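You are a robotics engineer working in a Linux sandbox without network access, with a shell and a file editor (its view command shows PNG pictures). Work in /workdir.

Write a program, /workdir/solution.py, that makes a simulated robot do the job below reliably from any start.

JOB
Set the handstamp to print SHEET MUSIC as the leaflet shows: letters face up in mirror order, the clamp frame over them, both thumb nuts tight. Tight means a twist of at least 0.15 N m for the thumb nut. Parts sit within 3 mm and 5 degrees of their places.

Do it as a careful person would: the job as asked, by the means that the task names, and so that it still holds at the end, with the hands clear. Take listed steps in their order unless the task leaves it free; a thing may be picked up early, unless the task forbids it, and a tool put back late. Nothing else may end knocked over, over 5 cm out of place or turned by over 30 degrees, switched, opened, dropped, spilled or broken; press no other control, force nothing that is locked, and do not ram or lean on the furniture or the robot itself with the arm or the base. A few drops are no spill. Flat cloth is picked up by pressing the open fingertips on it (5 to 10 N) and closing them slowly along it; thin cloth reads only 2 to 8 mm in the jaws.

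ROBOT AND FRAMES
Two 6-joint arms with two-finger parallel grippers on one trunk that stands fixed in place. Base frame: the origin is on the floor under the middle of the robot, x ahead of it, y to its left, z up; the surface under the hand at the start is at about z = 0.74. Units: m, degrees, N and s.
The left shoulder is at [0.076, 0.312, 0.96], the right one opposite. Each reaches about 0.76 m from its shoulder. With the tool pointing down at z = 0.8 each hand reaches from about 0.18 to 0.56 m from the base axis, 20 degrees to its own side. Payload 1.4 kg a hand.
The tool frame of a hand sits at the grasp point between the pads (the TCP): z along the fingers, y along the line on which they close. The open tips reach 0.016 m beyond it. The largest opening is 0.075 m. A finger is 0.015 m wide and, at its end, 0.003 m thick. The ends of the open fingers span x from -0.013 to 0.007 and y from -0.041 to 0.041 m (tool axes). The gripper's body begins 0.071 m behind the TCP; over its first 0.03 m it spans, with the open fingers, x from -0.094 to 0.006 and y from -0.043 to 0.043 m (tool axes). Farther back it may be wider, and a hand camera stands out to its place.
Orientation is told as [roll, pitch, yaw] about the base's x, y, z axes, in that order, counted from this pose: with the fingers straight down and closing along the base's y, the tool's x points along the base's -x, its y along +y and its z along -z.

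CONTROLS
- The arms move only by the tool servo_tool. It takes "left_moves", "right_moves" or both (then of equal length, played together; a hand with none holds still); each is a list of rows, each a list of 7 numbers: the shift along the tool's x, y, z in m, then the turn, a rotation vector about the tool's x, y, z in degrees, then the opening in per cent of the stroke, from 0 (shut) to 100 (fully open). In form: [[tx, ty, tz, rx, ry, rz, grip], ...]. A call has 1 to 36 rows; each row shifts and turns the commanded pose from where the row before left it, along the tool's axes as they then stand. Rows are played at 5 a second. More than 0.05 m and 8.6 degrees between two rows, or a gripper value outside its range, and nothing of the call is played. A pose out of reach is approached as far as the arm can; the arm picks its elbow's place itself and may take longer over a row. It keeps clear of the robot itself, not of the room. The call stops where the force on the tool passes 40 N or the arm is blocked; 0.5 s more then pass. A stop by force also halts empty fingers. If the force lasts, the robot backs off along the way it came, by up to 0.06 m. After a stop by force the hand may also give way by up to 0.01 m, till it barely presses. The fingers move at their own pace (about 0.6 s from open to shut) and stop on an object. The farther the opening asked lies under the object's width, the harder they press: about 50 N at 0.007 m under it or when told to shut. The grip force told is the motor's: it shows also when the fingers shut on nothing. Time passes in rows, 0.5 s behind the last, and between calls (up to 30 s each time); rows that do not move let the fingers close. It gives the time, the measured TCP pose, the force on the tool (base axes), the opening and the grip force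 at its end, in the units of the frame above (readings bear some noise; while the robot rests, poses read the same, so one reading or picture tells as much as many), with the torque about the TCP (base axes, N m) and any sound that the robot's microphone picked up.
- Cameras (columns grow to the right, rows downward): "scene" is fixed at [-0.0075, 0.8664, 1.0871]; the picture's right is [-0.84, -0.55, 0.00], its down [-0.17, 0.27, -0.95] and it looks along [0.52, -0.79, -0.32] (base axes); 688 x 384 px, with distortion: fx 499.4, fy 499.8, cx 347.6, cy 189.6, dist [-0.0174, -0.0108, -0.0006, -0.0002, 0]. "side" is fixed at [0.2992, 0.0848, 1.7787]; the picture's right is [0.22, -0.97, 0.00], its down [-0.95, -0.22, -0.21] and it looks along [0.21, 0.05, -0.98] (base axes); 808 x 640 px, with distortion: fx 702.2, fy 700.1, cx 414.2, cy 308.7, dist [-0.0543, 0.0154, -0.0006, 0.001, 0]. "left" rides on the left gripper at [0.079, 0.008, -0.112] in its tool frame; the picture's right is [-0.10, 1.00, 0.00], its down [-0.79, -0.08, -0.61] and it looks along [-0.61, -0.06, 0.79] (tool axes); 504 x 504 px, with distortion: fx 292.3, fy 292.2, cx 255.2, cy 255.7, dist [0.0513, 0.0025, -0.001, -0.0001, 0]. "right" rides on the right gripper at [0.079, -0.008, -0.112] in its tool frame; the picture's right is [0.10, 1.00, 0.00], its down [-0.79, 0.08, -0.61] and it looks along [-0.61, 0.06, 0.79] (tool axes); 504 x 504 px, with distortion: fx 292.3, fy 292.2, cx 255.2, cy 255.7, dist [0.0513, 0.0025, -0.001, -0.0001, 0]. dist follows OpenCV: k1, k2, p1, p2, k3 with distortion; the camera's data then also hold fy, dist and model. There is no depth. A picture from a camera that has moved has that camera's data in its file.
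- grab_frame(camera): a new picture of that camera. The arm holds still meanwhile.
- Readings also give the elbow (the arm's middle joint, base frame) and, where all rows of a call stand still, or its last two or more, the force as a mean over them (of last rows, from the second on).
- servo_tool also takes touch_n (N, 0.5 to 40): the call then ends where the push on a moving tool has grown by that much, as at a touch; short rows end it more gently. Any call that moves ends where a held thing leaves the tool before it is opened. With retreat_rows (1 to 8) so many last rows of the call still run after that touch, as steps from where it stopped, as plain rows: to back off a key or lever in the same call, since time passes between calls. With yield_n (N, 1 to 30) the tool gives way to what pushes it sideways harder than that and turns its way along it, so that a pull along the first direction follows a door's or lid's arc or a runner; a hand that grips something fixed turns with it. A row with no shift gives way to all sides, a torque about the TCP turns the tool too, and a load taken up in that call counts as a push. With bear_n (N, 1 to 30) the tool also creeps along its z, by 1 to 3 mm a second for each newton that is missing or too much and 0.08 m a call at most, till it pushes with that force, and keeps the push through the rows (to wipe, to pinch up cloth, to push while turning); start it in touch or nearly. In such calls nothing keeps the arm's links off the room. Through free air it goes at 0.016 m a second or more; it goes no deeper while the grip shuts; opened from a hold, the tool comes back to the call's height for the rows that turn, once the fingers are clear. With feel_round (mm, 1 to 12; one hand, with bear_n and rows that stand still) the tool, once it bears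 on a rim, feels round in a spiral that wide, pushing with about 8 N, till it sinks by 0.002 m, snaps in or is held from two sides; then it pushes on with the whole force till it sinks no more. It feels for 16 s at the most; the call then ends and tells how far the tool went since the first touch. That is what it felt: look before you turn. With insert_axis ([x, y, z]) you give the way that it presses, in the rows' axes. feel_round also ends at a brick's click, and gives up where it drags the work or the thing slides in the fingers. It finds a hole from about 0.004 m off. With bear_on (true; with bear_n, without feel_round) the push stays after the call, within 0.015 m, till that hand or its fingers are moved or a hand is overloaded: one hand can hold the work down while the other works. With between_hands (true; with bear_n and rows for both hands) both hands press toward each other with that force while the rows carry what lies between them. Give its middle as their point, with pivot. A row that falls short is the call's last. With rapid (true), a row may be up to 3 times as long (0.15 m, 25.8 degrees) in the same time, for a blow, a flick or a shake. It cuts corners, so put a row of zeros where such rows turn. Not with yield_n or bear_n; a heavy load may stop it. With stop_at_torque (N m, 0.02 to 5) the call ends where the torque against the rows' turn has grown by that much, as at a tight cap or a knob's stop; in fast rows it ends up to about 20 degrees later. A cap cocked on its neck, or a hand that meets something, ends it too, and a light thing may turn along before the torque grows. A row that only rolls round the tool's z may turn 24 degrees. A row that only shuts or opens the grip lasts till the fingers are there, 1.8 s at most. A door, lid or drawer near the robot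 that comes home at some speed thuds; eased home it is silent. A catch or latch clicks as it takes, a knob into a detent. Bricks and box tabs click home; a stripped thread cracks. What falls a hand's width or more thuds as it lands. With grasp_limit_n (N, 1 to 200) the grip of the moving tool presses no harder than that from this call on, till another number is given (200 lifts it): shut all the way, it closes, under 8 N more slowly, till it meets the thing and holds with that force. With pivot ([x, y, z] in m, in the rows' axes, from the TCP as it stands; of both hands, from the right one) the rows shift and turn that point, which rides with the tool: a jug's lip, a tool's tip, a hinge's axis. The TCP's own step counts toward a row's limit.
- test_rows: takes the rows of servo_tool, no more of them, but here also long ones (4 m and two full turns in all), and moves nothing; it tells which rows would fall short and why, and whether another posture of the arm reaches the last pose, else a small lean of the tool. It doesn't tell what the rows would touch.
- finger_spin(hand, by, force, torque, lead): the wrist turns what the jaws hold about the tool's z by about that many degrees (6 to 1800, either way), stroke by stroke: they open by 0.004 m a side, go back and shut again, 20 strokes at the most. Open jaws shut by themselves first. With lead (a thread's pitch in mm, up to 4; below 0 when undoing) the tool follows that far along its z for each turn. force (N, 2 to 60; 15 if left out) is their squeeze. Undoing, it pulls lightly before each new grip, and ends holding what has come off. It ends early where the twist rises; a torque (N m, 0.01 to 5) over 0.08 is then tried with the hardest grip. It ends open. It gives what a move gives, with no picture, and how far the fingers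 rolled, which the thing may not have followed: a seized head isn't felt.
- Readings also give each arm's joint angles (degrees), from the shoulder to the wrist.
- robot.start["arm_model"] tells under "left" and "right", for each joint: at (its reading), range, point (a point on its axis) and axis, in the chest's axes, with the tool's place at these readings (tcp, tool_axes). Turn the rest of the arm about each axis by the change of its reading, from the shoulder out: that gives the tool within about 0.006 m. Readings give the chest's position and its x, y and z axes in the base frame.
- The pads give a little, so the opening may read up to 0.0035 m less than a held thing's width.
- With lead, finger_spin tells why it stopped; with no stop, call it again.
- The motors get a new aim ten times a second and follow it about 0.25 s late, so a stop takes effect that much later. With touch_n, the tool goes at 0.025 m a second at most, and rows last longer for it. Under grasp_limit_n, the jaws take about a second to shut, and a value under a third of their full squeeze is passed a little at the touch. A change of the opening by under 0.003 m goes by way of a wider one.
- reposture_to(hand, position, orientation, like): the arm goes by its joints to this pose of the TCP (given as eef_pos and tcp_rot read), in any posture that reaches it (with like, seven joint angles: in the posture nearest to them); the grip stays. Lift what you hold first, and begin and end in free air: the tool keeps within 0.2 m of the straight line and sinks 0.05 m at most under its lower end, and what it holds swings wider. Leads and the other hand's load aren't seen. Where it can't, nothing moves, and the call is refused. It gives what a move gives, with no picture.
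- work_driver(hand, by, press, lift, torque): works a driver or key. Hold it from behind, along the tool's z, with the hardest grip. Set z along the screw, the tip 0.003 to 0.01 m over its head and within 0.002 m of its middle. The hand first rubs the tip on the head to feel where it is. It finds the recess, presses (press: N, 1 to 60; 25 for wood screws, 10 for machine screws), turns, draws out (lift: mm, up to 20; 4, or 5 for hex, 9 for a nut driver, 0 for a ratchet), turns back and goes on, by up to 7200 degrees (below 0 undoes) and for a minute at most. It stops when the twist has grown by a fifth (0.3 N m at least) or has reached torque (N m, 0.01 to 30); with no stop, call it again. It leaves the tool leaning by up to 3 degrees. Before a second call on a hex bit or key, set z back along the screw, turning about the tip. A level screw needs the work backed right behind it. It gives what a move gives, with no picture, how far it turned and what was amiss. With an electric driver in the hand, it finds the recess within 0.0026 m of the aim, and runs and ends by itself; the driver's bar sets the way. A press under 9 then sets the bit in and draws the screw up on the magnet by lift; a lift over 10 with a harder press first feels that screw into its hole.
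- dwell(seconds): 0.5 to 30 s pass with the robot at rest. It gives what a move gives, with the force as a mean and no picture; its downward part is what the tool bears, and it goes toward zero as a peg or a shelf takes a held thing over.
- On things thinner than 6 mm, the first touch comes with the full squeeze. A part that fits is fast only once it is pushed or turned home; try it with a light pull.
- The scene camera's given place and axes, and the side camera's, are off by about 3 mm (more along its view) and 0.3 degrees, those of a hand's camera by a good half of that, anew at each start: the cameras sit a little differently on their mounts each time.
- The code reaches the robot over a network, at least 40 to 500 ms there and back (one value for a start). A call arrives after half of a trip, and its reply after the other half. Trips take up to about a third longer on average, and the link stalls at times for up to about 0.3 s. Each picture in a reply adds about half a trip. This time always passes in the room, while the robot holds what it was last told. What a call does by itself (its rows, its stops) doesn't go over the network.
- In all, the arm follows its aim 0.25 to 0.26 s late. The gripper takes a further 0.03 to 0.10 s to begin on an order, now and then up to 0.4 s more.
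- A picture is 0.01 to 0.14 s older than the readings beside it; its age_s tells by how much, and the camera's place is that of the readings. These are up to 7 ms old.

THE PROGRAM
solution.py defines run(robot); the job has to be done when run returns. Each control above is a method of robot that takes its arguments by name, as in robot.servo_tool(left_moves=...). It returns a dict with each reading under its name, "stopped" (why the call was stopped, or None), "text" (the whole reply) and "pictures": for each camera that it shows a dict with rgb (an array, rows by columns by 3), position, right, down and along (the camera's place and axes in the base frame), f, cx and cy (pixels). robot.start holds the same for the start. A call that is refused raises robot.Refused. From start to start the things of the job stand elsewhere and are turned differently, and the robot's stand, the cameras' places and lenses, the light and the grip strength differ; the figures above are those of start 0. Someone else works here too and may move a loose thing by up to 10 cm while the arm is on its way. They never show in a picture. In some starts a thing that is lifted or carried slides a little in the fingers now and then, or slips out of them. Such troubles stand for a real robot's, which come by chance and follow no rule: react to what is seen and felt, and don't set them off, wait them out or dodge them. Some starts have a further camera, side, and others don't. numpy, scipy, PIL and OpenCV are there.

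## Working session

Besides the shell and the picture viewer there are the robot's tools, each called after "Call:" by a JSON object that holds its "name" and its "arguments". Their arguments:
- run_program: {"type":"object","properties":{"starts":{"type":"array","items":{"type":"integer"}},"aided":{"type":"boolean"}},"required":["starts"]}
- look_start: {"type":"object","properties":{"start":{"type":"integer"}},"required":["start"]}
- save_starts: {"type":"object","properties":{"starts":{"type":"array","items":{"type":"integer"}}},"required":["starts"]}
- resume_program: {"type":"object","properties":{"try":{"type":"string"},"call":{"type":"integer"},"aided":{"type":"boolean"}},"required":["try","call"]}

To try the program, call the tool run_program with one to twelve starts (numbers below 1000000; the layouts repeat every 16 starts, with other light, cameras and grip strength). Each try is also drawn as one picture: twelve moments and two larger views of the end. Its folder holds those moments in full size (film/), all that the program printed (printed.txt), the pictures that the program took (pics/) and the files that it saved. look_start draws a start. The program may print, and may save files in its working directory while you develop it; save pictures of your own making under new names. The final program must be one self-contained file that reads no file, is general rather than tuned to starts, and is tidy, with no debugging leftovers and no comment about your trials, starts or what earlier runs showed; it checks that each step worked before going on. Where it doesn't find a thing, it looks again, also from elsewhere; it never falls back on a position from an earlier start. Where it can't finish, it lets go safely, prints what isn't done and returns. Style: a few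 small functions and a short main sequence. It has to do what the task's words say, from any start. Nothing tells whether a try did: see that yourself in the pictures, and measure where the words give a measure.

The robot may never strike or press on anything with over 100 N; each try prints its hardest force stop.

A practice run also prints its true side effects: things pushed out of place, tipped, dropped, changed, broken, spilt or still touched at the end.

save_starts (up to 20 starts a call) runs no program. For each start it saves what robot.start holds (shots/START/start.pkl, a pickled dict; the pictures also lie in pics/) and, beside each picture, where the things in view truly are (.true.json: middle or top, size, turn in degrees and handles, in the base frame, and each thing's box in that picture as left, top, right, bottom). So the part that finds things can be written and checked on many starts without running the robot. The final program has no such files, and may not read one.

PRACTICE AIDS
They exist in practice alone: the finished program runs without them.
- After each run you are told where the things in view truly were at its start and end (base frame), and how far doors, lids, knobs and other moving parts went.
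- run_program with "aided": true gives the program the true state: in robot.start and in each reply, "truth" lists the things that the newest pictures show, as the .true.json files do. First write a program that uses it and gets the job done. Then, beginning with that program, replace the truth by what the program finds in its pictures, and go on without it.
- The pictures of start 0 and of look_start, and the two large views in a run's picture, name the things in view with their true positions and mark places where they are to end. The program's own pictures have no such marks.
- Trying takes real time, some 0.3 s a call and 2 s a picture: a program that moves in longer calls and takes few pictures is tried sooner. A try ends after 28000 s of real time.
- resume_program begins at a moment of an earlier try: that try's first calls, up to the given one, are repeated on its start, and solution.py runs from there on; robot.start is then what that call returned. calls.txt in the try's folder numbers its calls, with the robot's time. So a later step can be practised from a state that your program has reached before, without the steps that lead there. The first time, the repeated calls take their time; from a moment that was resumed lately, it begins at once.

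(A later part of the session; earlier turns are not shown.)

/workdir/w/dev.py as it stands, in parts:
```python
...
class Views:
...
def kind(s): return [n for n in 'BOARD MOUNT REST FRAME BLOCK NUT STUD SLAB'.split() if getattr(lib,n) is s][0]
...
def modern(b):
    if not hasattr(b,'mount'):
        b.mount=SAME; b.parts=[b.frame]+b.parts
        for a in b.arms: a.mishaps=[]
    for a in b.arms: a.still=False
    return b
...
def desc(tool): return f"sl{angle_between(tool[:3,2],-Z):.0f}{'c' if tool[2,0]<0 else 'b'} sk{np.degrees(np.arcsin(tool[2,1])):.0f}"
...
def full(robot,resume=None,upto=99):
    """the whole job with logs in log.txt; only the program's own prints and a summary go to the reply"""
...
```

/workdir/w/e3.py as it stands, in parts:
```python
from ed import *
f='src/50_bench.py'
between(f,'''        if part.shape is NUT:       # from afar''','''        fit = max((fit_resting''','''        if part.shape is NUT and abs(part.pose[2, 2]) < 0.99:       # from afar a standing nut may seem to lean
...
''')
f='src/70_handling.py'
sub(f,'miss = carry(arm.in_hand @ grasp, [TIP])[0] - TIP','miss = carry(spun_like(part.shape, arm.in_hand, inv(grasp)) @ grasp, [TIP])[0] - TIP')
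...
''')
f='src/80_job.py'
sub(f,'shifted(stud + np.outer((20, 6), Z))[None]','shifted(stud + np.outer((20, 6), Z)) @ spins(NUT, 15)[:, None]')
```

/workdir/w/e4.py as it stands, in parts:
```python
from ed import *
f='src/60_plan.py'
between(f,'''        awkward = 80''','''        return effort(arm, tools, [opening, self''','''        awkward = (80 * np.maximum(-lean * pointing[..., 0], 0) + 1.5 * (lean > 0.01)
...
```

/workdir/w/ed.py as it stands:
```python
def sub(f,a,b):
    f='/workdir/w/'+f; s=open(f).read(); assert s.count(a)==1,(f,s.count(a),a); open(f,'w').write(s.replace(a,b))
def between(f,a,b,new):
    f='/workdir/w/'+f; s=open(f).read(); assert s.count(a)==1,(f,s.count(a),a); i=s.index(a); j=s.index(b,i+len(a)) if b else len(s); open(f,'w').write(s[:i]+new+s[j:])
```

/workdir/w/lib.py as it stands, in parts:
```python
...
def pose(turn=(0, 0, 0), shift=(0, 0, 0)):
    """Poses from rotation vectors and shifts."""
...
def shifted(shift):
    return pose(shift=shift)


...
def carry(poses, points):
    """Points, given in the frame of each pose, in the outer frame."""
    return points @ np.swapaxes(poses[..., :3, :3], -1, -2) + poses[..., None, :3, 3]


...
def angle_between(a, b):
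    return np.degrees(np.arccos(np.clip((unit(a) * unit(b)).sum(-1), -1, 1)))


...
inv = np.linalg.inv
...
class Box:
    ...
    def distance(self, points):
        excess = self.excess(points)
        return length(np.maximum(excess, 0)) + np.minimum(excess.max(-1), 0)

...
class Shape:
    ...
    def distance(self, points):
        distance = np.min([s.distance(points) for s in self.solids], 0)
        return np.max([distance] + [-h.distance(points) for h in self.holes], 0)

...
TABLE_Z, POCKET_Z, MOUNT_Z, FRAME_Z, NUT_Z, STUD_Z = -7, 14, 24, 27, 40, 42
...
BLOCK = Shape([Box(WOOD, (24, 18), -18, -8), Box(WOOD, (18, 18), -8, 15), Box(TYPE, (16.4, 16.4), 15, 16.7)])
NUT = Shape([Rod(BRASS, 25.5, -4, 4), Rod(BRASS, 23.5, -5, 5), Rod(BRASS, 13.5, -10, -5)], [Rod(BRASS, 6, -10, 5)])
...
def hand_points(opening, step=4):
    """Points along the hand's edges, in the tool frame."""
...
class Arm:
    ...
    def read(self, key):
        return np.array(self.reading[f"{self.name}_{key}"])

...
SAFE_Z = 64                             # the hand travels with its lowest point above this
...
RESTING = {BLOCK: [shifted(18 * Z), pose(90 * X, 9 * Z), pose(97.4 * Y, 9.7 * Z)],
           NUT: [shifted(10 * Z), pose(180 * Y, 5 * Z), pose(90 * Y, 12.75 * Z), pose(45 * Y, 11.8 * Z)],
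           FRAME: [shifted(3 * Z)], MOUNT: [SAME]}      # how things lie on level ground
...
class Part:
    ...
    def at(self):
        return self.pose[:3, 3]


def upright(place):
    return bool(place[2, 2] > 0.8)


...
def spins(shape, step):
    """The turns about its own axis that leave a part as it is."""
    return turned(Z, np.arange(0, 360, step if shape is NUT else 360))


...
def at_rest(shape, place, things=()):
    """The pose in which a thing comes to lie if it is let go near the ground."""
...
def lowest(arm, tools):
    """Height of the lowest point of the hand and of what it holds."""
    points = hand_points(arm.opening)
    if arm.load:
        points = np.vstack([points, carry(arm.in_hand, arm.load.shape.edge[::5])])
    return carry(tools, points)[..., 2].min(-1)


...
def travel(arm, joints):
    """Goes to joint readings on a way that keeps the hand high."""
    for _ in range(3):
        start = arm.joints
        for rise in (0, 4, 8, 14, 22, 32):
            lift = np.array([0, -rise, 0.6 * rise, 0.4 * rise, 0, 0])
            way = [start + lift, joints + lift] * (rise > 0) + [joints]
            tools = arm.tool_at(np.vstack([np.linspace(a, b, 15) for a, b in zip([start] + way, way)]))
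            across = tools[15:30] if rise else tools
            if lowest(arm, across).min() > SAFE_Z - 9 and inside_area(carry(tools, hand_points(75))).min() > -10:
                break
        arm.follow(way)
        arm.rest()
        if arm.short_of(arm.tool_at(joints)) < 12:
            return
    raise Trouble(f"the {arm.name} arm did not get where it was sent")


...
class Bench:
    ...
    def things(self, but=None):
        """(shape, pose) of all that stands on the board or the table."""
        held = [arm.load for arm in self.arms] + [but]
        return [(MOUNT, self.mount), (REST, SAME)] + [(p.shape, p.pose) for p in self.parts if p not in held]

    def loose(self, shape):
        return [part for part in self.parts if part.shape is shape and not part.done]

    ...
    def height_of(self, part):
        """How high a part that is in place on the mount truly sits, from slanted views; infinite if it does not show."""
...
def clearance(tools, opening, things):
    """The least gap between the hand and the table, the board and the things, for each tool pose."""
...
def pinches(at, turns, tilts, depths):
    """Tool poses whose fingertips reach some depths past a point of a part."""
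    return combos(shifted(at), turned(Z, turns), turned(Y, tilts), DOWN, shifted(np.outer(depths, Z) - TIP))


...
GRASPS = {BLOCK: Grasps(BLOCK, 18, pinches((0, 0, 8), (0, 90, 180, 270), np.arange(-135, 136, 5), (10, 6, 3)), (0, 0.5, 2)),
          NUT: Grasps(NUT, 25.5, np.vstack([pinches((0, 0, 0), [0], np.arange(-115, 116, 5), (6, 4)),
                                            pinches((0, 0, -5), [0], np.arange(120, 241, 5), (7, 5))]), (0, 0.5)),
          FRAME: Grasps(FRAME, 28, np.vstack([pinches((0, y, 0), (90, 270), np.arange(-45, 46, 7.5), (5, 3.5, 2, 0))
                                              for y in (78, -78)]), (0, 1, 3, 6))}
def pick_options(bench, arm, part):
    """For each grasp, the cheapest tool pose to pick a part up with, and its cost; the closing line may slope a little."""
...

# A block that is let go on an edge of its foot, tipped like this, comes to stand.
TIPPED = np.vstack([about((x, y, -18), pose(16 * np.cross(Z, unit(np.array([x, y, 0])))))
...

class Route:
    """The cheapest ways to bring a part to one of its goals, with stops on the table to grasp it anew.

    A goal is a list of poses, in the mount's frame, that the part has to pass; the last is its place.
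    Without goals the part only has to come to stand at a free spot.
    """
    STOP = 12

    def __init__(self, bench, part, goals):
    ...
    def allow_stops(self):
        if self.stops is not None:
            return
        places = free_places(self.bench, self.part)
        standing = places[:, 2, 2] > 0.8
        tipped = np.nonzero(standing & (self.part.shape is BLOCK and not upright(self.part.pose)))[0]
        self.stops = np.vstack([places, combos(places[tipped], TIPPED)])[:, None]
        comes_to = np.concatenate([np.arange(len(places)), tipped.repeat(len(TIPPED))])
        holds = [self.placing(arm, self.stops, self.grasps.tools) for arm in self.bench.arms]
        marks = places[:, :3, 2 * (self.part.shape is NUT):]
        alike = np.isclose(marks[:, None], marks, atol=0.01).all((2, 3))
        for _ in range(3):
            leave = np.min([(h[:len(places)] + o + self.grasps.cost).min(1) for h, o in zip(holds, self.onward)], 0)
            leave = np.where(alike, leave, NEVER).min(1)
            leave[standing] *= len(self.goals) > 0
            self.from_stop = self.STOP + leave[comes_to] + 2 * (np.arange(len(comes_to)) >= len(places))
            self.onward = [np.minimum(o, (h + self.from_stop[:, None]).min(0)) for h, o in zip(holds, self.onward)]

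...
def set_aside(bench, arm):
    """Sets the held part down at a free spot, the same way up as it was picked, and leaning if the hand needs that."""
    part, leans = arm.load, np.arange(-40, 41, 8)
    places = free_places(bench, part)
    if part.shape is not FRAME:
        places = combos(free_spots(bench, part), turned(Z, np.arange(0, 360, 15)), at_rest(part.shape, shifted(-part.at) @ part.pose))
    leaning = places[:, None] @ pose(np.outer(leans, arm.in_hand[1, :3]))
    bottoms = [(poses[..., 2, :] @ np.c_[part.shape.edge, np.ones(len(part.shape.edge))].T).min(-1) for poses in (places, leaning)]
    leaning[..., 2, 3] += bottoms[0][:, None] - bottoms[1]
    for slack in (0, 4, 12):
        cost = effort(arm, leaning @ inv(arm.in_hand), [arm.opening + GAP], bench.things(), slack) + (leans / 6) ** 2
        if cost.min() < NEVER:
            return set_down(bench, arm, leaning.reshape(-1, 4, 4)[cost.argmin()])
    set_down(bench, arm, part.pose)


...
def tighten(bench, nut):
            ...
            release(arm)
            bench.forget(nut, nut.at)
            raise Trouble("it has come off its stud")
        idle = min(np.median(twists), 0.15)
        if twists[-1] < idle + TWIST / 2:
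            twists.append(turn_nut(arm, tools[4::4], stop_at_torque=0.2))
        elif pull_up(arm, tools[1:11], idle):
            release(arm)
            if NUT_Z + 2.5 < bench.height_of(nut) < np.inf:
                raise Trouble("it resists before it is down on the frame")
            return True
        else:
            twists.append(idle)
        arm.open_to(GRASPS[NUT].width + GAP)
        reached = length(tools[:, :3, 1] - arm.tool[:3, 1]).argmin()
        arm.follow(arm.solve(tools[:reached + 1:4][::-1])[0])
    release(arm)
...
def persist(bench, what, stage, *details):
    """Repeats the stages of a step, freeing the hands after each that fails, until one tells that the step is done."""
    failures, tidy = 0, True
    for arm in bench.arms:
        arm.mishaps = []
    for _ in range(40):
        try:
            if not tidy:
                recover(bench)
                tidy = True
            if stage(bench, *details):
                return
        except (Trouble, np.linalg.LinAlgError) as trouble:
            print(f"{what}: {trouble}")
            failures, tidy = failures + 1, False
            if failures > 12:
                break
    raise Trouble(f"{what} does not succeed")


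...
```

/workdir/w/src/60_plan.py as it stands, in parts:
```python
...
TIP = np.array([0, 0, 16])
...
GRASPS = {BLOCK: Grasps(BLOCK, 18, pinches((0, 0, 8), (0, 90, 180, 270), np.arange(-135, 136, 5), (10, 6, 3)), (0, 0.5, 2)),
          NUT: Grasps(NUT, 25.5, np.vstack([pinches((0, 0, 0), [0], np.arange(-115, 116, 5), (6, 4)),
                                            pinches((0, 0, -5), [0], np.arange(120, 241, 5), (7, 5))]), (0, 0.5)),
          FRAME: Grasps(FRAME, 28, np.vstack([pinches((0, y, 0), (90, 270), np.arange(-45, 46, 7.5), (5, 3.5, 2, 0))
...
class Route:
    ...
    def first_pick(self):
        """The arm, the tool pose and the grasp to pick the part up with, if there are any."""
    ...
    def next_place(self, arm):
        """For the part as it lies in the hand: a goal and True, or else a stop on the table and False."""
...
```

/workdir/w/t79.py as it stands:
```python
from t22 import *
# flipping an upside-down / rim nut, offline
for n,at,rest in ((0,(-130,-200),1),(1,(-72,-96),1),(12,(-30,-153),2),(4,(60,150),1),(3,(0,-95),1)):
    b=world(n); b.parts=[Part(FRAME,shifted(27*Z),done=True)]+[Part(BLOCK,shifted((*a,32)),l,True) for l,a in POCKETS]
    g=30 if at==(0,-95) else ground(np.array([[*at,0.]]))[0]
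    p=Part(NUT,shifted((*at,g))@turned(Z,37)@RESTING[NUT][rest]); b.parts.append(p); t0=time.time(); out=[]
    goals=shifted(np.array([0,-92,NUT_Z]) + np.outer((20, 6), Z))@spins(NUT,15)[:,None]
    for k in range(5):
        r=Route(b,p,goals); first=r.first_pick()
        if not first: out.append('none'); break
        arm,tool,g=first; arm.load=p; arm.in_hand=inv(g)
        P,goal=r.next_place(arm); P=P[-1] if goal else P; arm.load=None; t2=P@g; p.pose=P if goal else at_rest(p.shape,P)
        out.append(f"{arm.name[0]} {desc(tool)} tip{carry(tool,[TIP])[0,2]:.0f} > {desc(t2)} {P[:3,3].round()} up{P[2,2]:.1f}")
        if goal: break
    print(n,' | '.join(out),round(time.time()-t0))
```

```bash
cd /workdir/w; cat > t80.py <<'E'
from dev import *
for k in (14,16,22,42):
    e=Views('049_start30')[k]; b=modern(e['bench']); p=b.loose(NUT)[0]
    for a in b.arms: a.mishaps=[]
    goals=shifted(np.array([0,-92,NUT_Z]) + np.outer((20, 6), Z))@spins(NUT,15)[:,None]
    r=Route(b,p,goals); r.allow_stops(); G=GRASPS[NUT]
    print(k,p.at.round(1),p.pose[:3,2].round(2),len(G.tools))
    for a,o in zip(b.arms,r.onward):
        t,c=pick_options(b,a,p); tilt=angle_between(G.tools[:,:3,2],-Z)
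        print('  pick',a.name,sorted(set(tilt[c<1e5].round())),'\n  onward',sorted(set(tilt[o<1e5].round())))
E
OMP_NUM_THREADS=1 python3 t80.py
```

```text
14 [-209.7 -145.7   -2.5] [ 0. -0. -1.] 144
  pick left [np.float64(145.0), np.float64(150.0), np.float64(155.0), np.float64(160.0), np.float64(165.0), np.float64(170.0), np.float64(175.0), np.float64(180.0)] 
  onward [np.float64(0.0), np.float64(5.0), np.float64(10.0), np.float64(15.0), np.float64(20.0), np.float64(25.0), np.float64(30.0), np.float64(35.0), np.float64(40.0), np.float64(45.0), np.float64(50.0), np.float64(55.0), np.float64(60.0), np.float64(65.0), np.float64(70.0), np.float64(75.0), np.float64(80.0), np.float64(85.0), np.float64(90.0), np.float64(95.0), np.float64(100.0), np.float64(105.0), np.float64(110.0), np.float64(115.0), np.float64(120.0), np.float64(125.0), np.float64(130.0), np.float64(135.0), np.float64(140.0)]
  pick right [np.float64(145.0), np.float64(150.0), np.float64(155.0), np.float64(160.0), np.float64(165.0), np.float64(170.0), np.float64(175.0), np.float64(180.0)] 
  onward [np.float64(0.0), np.float64(5.0), np.float64(10.0), np.float64(15.0), np.float64(20.0), np.float64(25.0), np.float64(30.0), np.float64(35.0), np.float64(40.0), np.float64(45.0), np.float64(50.0), np.float64(55.0), np.float64(60.0), np.float64(65.0), np.float64(70.0), np.float64(75.0), np.float64(80.0), np.float64(85.0), np.float64(90.0), np.float64(95.0), np.float64(100.0), np.float64(105.0), np.float64(110.0), np.float64(115.0), np.float64(120.0), np.float64(125.0), np.float64(130.0), np.float64(135.0), np.float64(140.0)]
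16 [-188.7 -117.8   -2.8] [-0.01  0.   -1.  ] 144
  pick left [np.float64(145.0), np.float64(150.0), np.float64(155.0), np.float64(160.0), np.float64(165.0), np.float64(170.0), np.float64(175.0), np.float64(180.0)] 
  onward [np.float64(0.0), np.float64(5.0), np.float64(10.0), np.float64(15.0), np.float64(20.0), np.float64(25.0), np.float64(30.0), np.float64(35.0), np.float64(40.0), np.float64(45.0), np.float64(50.0), np.float64(55.0), np.float64(60.0), np.float64(65.0), np.float64(70.0), np.float64(75.0), np.float64(80.0), np.float64(85.0), np.float64(90.0), np.float64(95.0), np.float64(100.0), np.float64(105.0), np.float64(110.0), np.float64(115.0), np.float64(120.0), np.float64(125.0), np.float64(130.0), np.float64(135.0), np.float64(140.0)]
  pick right [np.float64(145.0), np.float64(150.0), np.float64(155.0), np.float64(160.0), np.float64(165.0), np.float64(170.0), np.float64(175.0), np.float64(180.0)] 
  onward [np.float64(0.0), np.float64(5.0), np.float64(10.0), np.float64(15.0), np.float64(20.0), np.float64(25.0), np.float64(30.0), np.float64(35.0), np.float64(40.0), np.float64(45.0), np.float64(50.0), np.float64(55.0), np.float64(60.0), np.float64(65.0), np.float64(70.0), np.float64(75.0), np.float64(80.0), np.float64(85.0), np.float64(90.0), np.float64(95.0), np.float64(100.0), np.float64(105.0), np.float64(110.0), np.float64(115.0), np.float64(120.0), np.float64(125.0), np.float64(130.0), np.float64(135.0), np.float64(140.0)]
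22 [-229.2   40.9   -2.5] [ 0.  0. -1.] 144
  pick left [np.float64(145.0), np.float64(150.0), np.float64(155.0), np.float64(160.0), np.float64(165.0), np.float64(170.0), np.float64(175.0), np.float64(180.0)] 
  onward [np.float64(0.0), np.float64(5.0), np.float64(10.0), np.float64(15.0), np.float64(20.0), np.float64(25.0), np.float64(30.0), np.float64(35.0), np.float64(40.0), np.float64(45.0), np.float64(50.0), np.float64(55.0), np.float64(60.0), np.float64(65.0), np.float64(70.0), np.float64(75.0), np.float64(80.0), np.float64(85.0), np.float64(90.0), np.float64(95.0), np.float64(100.0), np.float64(105.0), np.float64(110.0), np.float64(115.0), np.float64(120.0), np.float64(125.0), np.float64(130.0), np.float64(135.0), np.float64(140.0)]
  pick right [np.float64(145.0), np.float64(150.0), np.float64(155.0), np.float64(160.0), np.float64(165.0), np.float64(170.0), np.float64(175.0), np.float64(180.0)] 
  onward [np.float64(0.0), np.float64(5.0), np.float64(10.0), np.float64(15.0), np.float64(20.0), np.float64(25.0), np.float64(30.0), np.float64(35.0), np.float64(40.0), np.float64(45.0), np.float64(50.0), np.float64(55.0), np.float64(60.0), np.float64(65.0), np.float64(70.0), np.float64(75.0), np.float64(80.0), np.float64(85.0), np.float64(90.0), np.float64(95.0), np.float64(100.0), np.float64(105.0), np.float64(110.0), np.float64(115.0), np.float64(120.0), np.float64(125.0), np.float64(130.0), np.float64(135.0), np.float64(140.0)]
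42 [-127.6   80.2   -2.7] [-0.01  0.   -1.  ] 144
  pick left [np.float64(145.0), np.float64(150.0), np.float64(155.0), np.float64(160.0), np.float64(165.0), np.float64(170.0), np.float64(175.0), np.float64(180.0)] 
  onward [np.float64(0.0), np.float64(5.0), np.float64(10.0), np.float64(15.0), np.float64(20.0), np.float64(25.0), np.float64(30.0), np.float64(35.0), np.float64(40.0), np.float64(45.0), np.float64(50.0), np.float64(55.0), np.float64(60.0), np.float64(65.0), np.float64(70.0), np.float64(75.0), np.float64(80.0), np.float64(85.0), np.float64(90.0), np.float64(95.0), np.float64(100.0), np.float64(105.0), np.float64(110.0), np.float64(115.0), np.float64(120.0), np.float64(125.0), np.float64(130.0), np.float64(135.0), np.float64(140.0)]
  pick right [np.float64(150.0)] 
  onward [np.float64(0.0), np.float64(5.0), np.float64(10.0), np.float64(15.0), np.float64(20.0), np.float64(25.0), np.float64(30.0), np.float64(35.0), np.float64(40.0), np.float64(45.0), np.float64(50.0), np.float64(55.0), np.float64(60.0), np.float64(65.0), np.float64(70.0), np.float64(75.0), np.float64(80.0), np.float64(85.0), np.float64(90.0), np.float64(95.0), np.float64(100.0), np.float64(105.0), np.float64(110.0), np.float64(115.0), np.float64(120.0), np.float64(125.0), np.float64(130.0), np.float64(135.0), np.float64(140.0)]
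```

```bash
cd /workdir/w; cat > e5.py <<'E'
from ed import *
f='src/60_plan.py'
sub(f,'np.arange(-115, 116, 5), (6, 4)),','np.arange(-115, 116, 5), (6, 4, 2.5)),')
sub(f,'np.arange(120, 241, 5), (7, 5))]), (0, 0.5)),','np.arange(120, 241, 5), (7, 5, 3))]), (0, 0.5, 3)),')
E
python3 e5.py; python3 build.py; cat > t80.py <<'E'
from dev import *
for k,dz in ((14,0),(16,0),(22,0),(42,0),(16,-1),(22,-1.5)):
    e=Views('049_start30')[k]; b=modern(e['bench']); p=b.loose(NUT)[0]; p.pose=shifted(dz*Z)@p.pose; out=[]
    for a in b.arms: a.mishaps=[]
    goals=shifted(np.array([0,-92,NUT_Z]) + np.outer((20, 6), Z))@spins(NUT,15)[:,None]
    for k in range(5):
        r=Route(b,p,goals); first=r.first_pick()
        if not first: out.append('none'); break
        arm,tool,g=first; arm.load=p; arm.in_hand=inv(g)
        P,goal=r.next_place(arm); P=P[-1] if goal else P; arm.load=None; t2=P@g; p.pose=P if goal else at_rest(p.shape,P)
        out.append(f"{arm.name[0]} {desc(tool)} tip{carry(tool,[TIP])[0,2]:.0f} > {desc(t2)} {P[:3,3].round()} up{P[2,2]:.1f}")
        if goal: break
    print(' | '.join(out))
E
OMP_NUM_THREADS=1 python3 t80.py
```

```text
1756 lines
none
none
none
none
none
none
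```

```bash
cd /workdir/w; cat > t81.py <<'E'
from dev import *
e=Views('049_start30')[16]; b=modern(e['bench']); p=b.loose(NUT)[0]; a=b.arms[0]
print([(kind(s),P[:3,3].round()) for s,P in b.things() if s is not BLOCK])
for tilt in (125,130,135,140,145,215,220,225,230,235):
    G=pinches((0,0,-5),[0],[tilt],(7,5,3)); T=p.pose@G
    print(tilt,desc(T[0]),'free',(NUT.distance(carry(G,hand_points(26.5))).min(-1)).round(1),'ground',clearance(T,43.5,[]).round(1),clearance(T,43.5,b.things()).round(1))
    R=shifted((-130,-200,-7))@RESTING[NUT][2]@spins(NUT,180)
    print('     rim',[ (desc((r@G)[0]),clearance(r@G,43.5,b.things(p)).round(1)) for r in R if (r@G)[0,2,2]<0])
E
OMP_NUM_THREADS=1 python3 t81.py
```

```text
[('MOUNT', array([-2., -1.,  0.])), ('REST', array([0., 0., 0.])), ('FRAME', array([-2., -1., 27.])), ('NUT', array([-3., 91., 40.])), ('NUT', array([-189., -118.,   -3.]))]
125 sl55c sk0 free [0.6 0.5 0.5] ground [-4.8 -3.6 -2.4] [-4.8 -3.6 -2.4]
     rim [('sl35b sk0', array([2.3, 3.9, 5.6]))]
130 sl50c sk0 free [0.6 0.5 0.5] ground [-1.4 -0.1  1.2] [-1.4 -0.1  1.2]
     rim [('sl40b sk0', array([-7.6, -6. , -4.5]))]
135 sl45c sk0 free [0.7 0.5 0.5] ground [-1.4  0.   1.5] [-1.4  0.   1.5]
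     rim [('sl45b sk0', array([-17.3, -15.9, -14.4]))]
140 sl40c sk0 free [0.6 0.5 0.5] ground [-1.3  0.2  1.7] [-1.3  0.2  1.7]
     rim [('sl50b sk0', array([-26.8, -25.5, -24.2]))]
145 sl35c sk0 free [0.5 0.5 0.6] ground [-1.2  0.4  2.1] [-1.2  0.4  2.1]
     rim [('sl55b sk0', array([-36. , -34.9, -33.7]))]
215 sl35b sk0 free [0.6 0.5 0.5] ground [-4.4 -6.  -6.1] [-6.  -6.  -6.1]
     rim [('sl55c sk0', array([-2.5, -1.3, -0.2]))]
220 sl40b sk0 free [0.5 0.5 0.5] ground [-12.2 -10.7  -9.1] [-12.2 -10.7  -9.1]
     rim [('sl50c sk0', array([2.3, 3.5, 4.8]))]
225 sl45b sk0 free [0.6 0.5 0.5] ground [-21.9 -20.5 -19.1] [-21.9 -20.5 -19.1]
     rim [('sl45c sk0', array([2.2, 3.6, 5. ]))]
230 sl50b sk0 free [0.6 0.5 0.5] ground [-31.4 -30.1 -28.8] [-31.4 -30.1 -28.8]
     rim [('sl40c sk0', array([2.3, 3.8, 5.3]))]
235 sl55b sk0 free [0.7 0.5 0.5] ground [-40.6 -39.4 -38.3] [-40.6 -39.4 -38.3]
     rim [('sl35c sk0', array([2.4, 4. , 5.6]))]
```

```bash
cd /workdir/w; cat > e6.py <<'E'
from ed import *
f='src/60_plan.py'
between(f,'# A block that is let go on an edge','class Route','''def tipped(shape, places, turns):
    """For each place, the part turned by each rotation vector and set on the ground again."""
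    poses, edge = places[:, None] @ pose(turns), np.c_[shape.edge, np.ones(len(shape.edge))].T
    poses[..., 2, 3] += (places[:, None, 2] @ edge).min(-1) - (poses[..., 2, :] @ edge).min(-1)
    return poses


TIPS = {BLOCK: 16 * np.array([X, -X, Y, -Y]), NUT: 14 * np.array([Y, -Y])}      # let go like this, a part rights itself


''')
between(f,'''        tipped = np.nonzero(standing''','''        holds = [self''','''        shape, stops, comes_to = self.part.shape, places, np.arange(len(places))
        if not upright(self.part.pose):
            firm = comes_to[standing | (shape is NUT)]
            stops = np.vstack([places, *tipped(shape, places[firm], TIPS[shape])])
            comes_to = np.concatenate([comes_to, firm.repeat(len(TIPS[shape]))])
        self.stops = stops[:, None]
''')
sub(f,'2 * (self.part.shape is NUT):]','2 * (shape is NUT):]')
f='src/70_handling.py'
between(f,'''    leaning = places[:, None] @ pose(''','''    for slack in''','''    leaning = tipped(part.shape, places, np.outer(leans, arm.in_hand[1, :3]))
''')
E
python3 e6.py; python3 build.py; OMP_NUM_THREADS=1 python3 t80.py;  OMP_NUM_THREADS=1 python3 t79.py; sed -n '/    def allow_stops/,/    def first_pick/p' lib.py; grep -n "about(" lib.py
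```

```text
1762 lines
r sl25b sk0 tip-2 > sl51c sk0 [-190. -120.    6.] up-0.2 | l sl45c sk0 tip3 > sl31b sk0 [-190. -120.    4.] up1.0 | l sl15b sk0 tip-1 > sl15b sk0 [  0. -92.  46.] up1.0
r sl24b sk0 tip-2 > sl51c sk0 [-190. -120.    6.] up-0.2 | l sl45c sk0 tip3 > sl31b sk0 [-190. -120.    4.] up1.0 | l sl15b sk0 tip-1 > sl15b sk0 [  0. -92.  46.] up1.0
l sl25b sk-0 tip-2 > sl51c sk0 [-190. -120.    6.] up-0.2 | r sl45c sk0 tip3 > sl31b sk0 [-190. -120.    4.] up1.0 | l sl15b sk0 tip-1 > sl15b sk0 [  0. -92.  46.] up1.0
l sl25b sk0 tip-2 > sl51c sk0 [-190. -120.    6.] up-0.2 | r sl45c sk0 tip3 > sl31b sk0 [-190. -120.    4.] up1.0 | l sl15b sk0 tip-1 > sl15b sk0 [  0. -92.  46.] up1.0
r sl24b sk0 tip-1 > sl51c sk0 [-190. -120.    6.] up-0.2 | l sl45c sk0 tip3 > sl31b sk0 [-190. -120.    4.] up1.0 | l sl15b sk0 tip-1 > sl15b sk0 [  0. -92.  46.] up1.0
l sl25b sk-0 tip-2 > sl51c sk0 [-190. -120.    6.] up-0.2 | r sl45c sk0 tip3 > sl31b sk0 [-190. -120.    4.] up1.0 | l sl15b sk0 tip-1 > sl15b sk0 [  0. -92.  46.] up1.0
0 l sl25b sk0 tip-2 > sl51c sk0 [-130. -200.    6.] up-0.2 | r sl45c sk0 tip3 > sl31b sk0 [-130. -200.    4.] up1.0 | l sl0c sk0 tip-1 > sl0c sk0 [  0. -92.  46.] up1.0 7
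1 r sl25b sk-0 tip5 > sl51c sk0 [-170.  -60.    6.] up-0.2 | l sl45c sk0 tip3 > sl31b sk0 [-170.  -60.    4.] up1.0 | r sl0c sk0 tip-3 > sl0c sk0 [  0. -92.  46.] up1.0 6
12 r sl5c sk0 tip7 > sl5c sk0 [-170.  -60.    6.] up0.0 | l sl45c sk0 tip3 > sl31b sk0 [-170.  -60.    4.] up1.0 | r sl0c sk0 tip-3 > sl0c sk0 [  0. -92.  46.] up1.0 6
4 l sl30b sk-0 tip6 > sl46c sk0 [-170. -260.    6.] up-0.2 | r sl45c sk0 tip3 > sl31b sk0 [-170. -260.    4.] up1.0 | l sl0c sk0 tip-1 > sl0c sk0 [  0. -92.  46.] up1.0 6
3 r sl55c sk-0 tip37 > sl35b sk0 [-150. -120.    6.] up0.0 | r sl45c sk0 tip3 > sl31b sk0 [-150. -120.    4.] up1.0 | l sl0c sk0 tip-3 > sl0c sk0 [  0. -92.  46.] up1.0 7
    def allow_stops(self):
        if self.stops is not None:
            return
        places = free_places(self.bench, self.part)
        standing = places[:, 2, 2] > 0.8
        shape, stops, comes_to = self.part.shape, places, np.arange(len(places))
        if not upright(self.part.pose):
            firm = comes_to[standing | (shape is NUT)]
            stops = np.vstack([places, *tipped(shape, places[firm], TIPS[shape])])
            comes_to = np.concatenate([comes_to, firm.repeat(len(TIPS[shape]))])
        self.stops = stops[:, None]
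        holds = [self.placing(arm, self.stops, self.grasps.tools) for arm in self.bench.arms]
        marks = places[:, :3, 2 * (shape is NUT):]
        alike = np.isclose(marks[:, None], marks, atol=0.01).all((2, 3))
        for _ in range(3):
            leave = np.min([(h[:len(places)] + o + self.grasps.cost).min(1) for h, o in zip(holds, self.onward)], 0)
            leave = np.where(alike, leave, NEVER).min(1)
            leave[standing] *= len(self.goals) > 0
            self.from_stop = self.STOP + leave[comes_to] + 2 * (np.arange(len(comes_to)) >= len(places))
            self.onward = [np.minimum(o, (h + self.from_stop[:, None]).min(0)) for h, o in zip(holds, self.onward)]

    def first_pick(self):
1088:def about(point, turns):
1312:    return shifted((-side * back, back, up)) @ about(foot_corner(place, side), pose(lean * np.array([5, 6 * side, 0])))[0] @ place
1380:    tool = shifted(shift) @ about(planned[:3, 3], pose(turn * Z * (not is_round(part.shape, planned))))[0] @ tool
```

```bash
cd /workdir/w; cat > e7.py <<'E'
from ed import *
sub('src/50_bench.py','lowest(arm, across).min() > SAFE_Z - 9','lowest(arm, across).min() > SAFE_Z - 4')
sub('src/70_handling.py','if NUT_Z + 2.5 < bench.height_of(nut)','if NUT_Z + 3 < bench.height_of(nut)')
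sub('src/80_job.py','except (Trouble, np.linalg.LinAlgError) as trouble:','except (Trouble, ValueError) as trouble:')
E
python3 e7.py; python3 build.py; cat > ../stub2.py <<'E'
import sys
lib=open('/workdir/w/lib.py').read(); dev=open('/workdir/w/dev.py').read()
open('/workdir/solution.py','w').write(f"""import os; os.environ['OMP_NUM_THREADS']='1'; os.environ['OPENBLAS_NUM_THREADS']='1'
import sys, types
LIB={lib!r}
DEV={dev!r}
for name, source in (('lib', LIB), ('dev', DEV)):
    sys.modules[name] = types.ModuleType(name); exec(source, sys.modules[name].__dict__)
def run(robot): sys.modules['dev'].full(robot)
""")
E
cd ..; python3 stub2.py; python3 -c "import solution; print('ok')"; cd w; time OMP_NUM_THREADS=1 python3 t22.py 6 10
```

```text
1762 lines
ok
== layout 6 [-475.  200.  213.]
S:l30c/81>30c/27- H:l9b/19>5b/25- E:r0c/67>0c/49,l5b/66>5b/31- E:l5b/65>5b/35- T:fetch8,r30b/73>44c/128,l5b/60>5b/38- M:l41c/27>40c/83+ U:r15c/39>15c/94,l5b/60>5b/51- S:r35c/112>39b/80,l5b/67>5b/54- I:l36c/33>35c/62- C:l2b/70>2b/60,l27b/58>54c/103,l0c/41>0c/57- F:l16c/32>0c/50 N:l5b/33>5b/54 stl33sl10c/46 N:fetch5,l15b/41>15b/30 stl25sl30c/25 39
== layout 10 [-425.  150.  213.]
S:l9c/30>5c/43- H:l42c/43>39b/94,l5b/113>5b/62- E:r0c/95>0c/90,l0c/74>0c/62- E:l20c/114>20c/63- T:l20c/98>20c/65- M:l0c/123>0c/56- U:r10c/37>10c/92,l5b/78>5b/77- S:l5b/55>5b/79- I:l0c/85>0c/78- C:r0c/67>0c/65,l0c/85>0c/80- F:l8c/46>0c/74 N:l0c/41>0c/54 stl33sl0c/54 N:l5b/32>5b/52 stl33sl10c/45 14
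real	0m53.553s
user	0m44.169s
sys	0m9.364s
```

```bash
cd /workdir; cp -r w/src w/src_050
```

```text
(no output)
```

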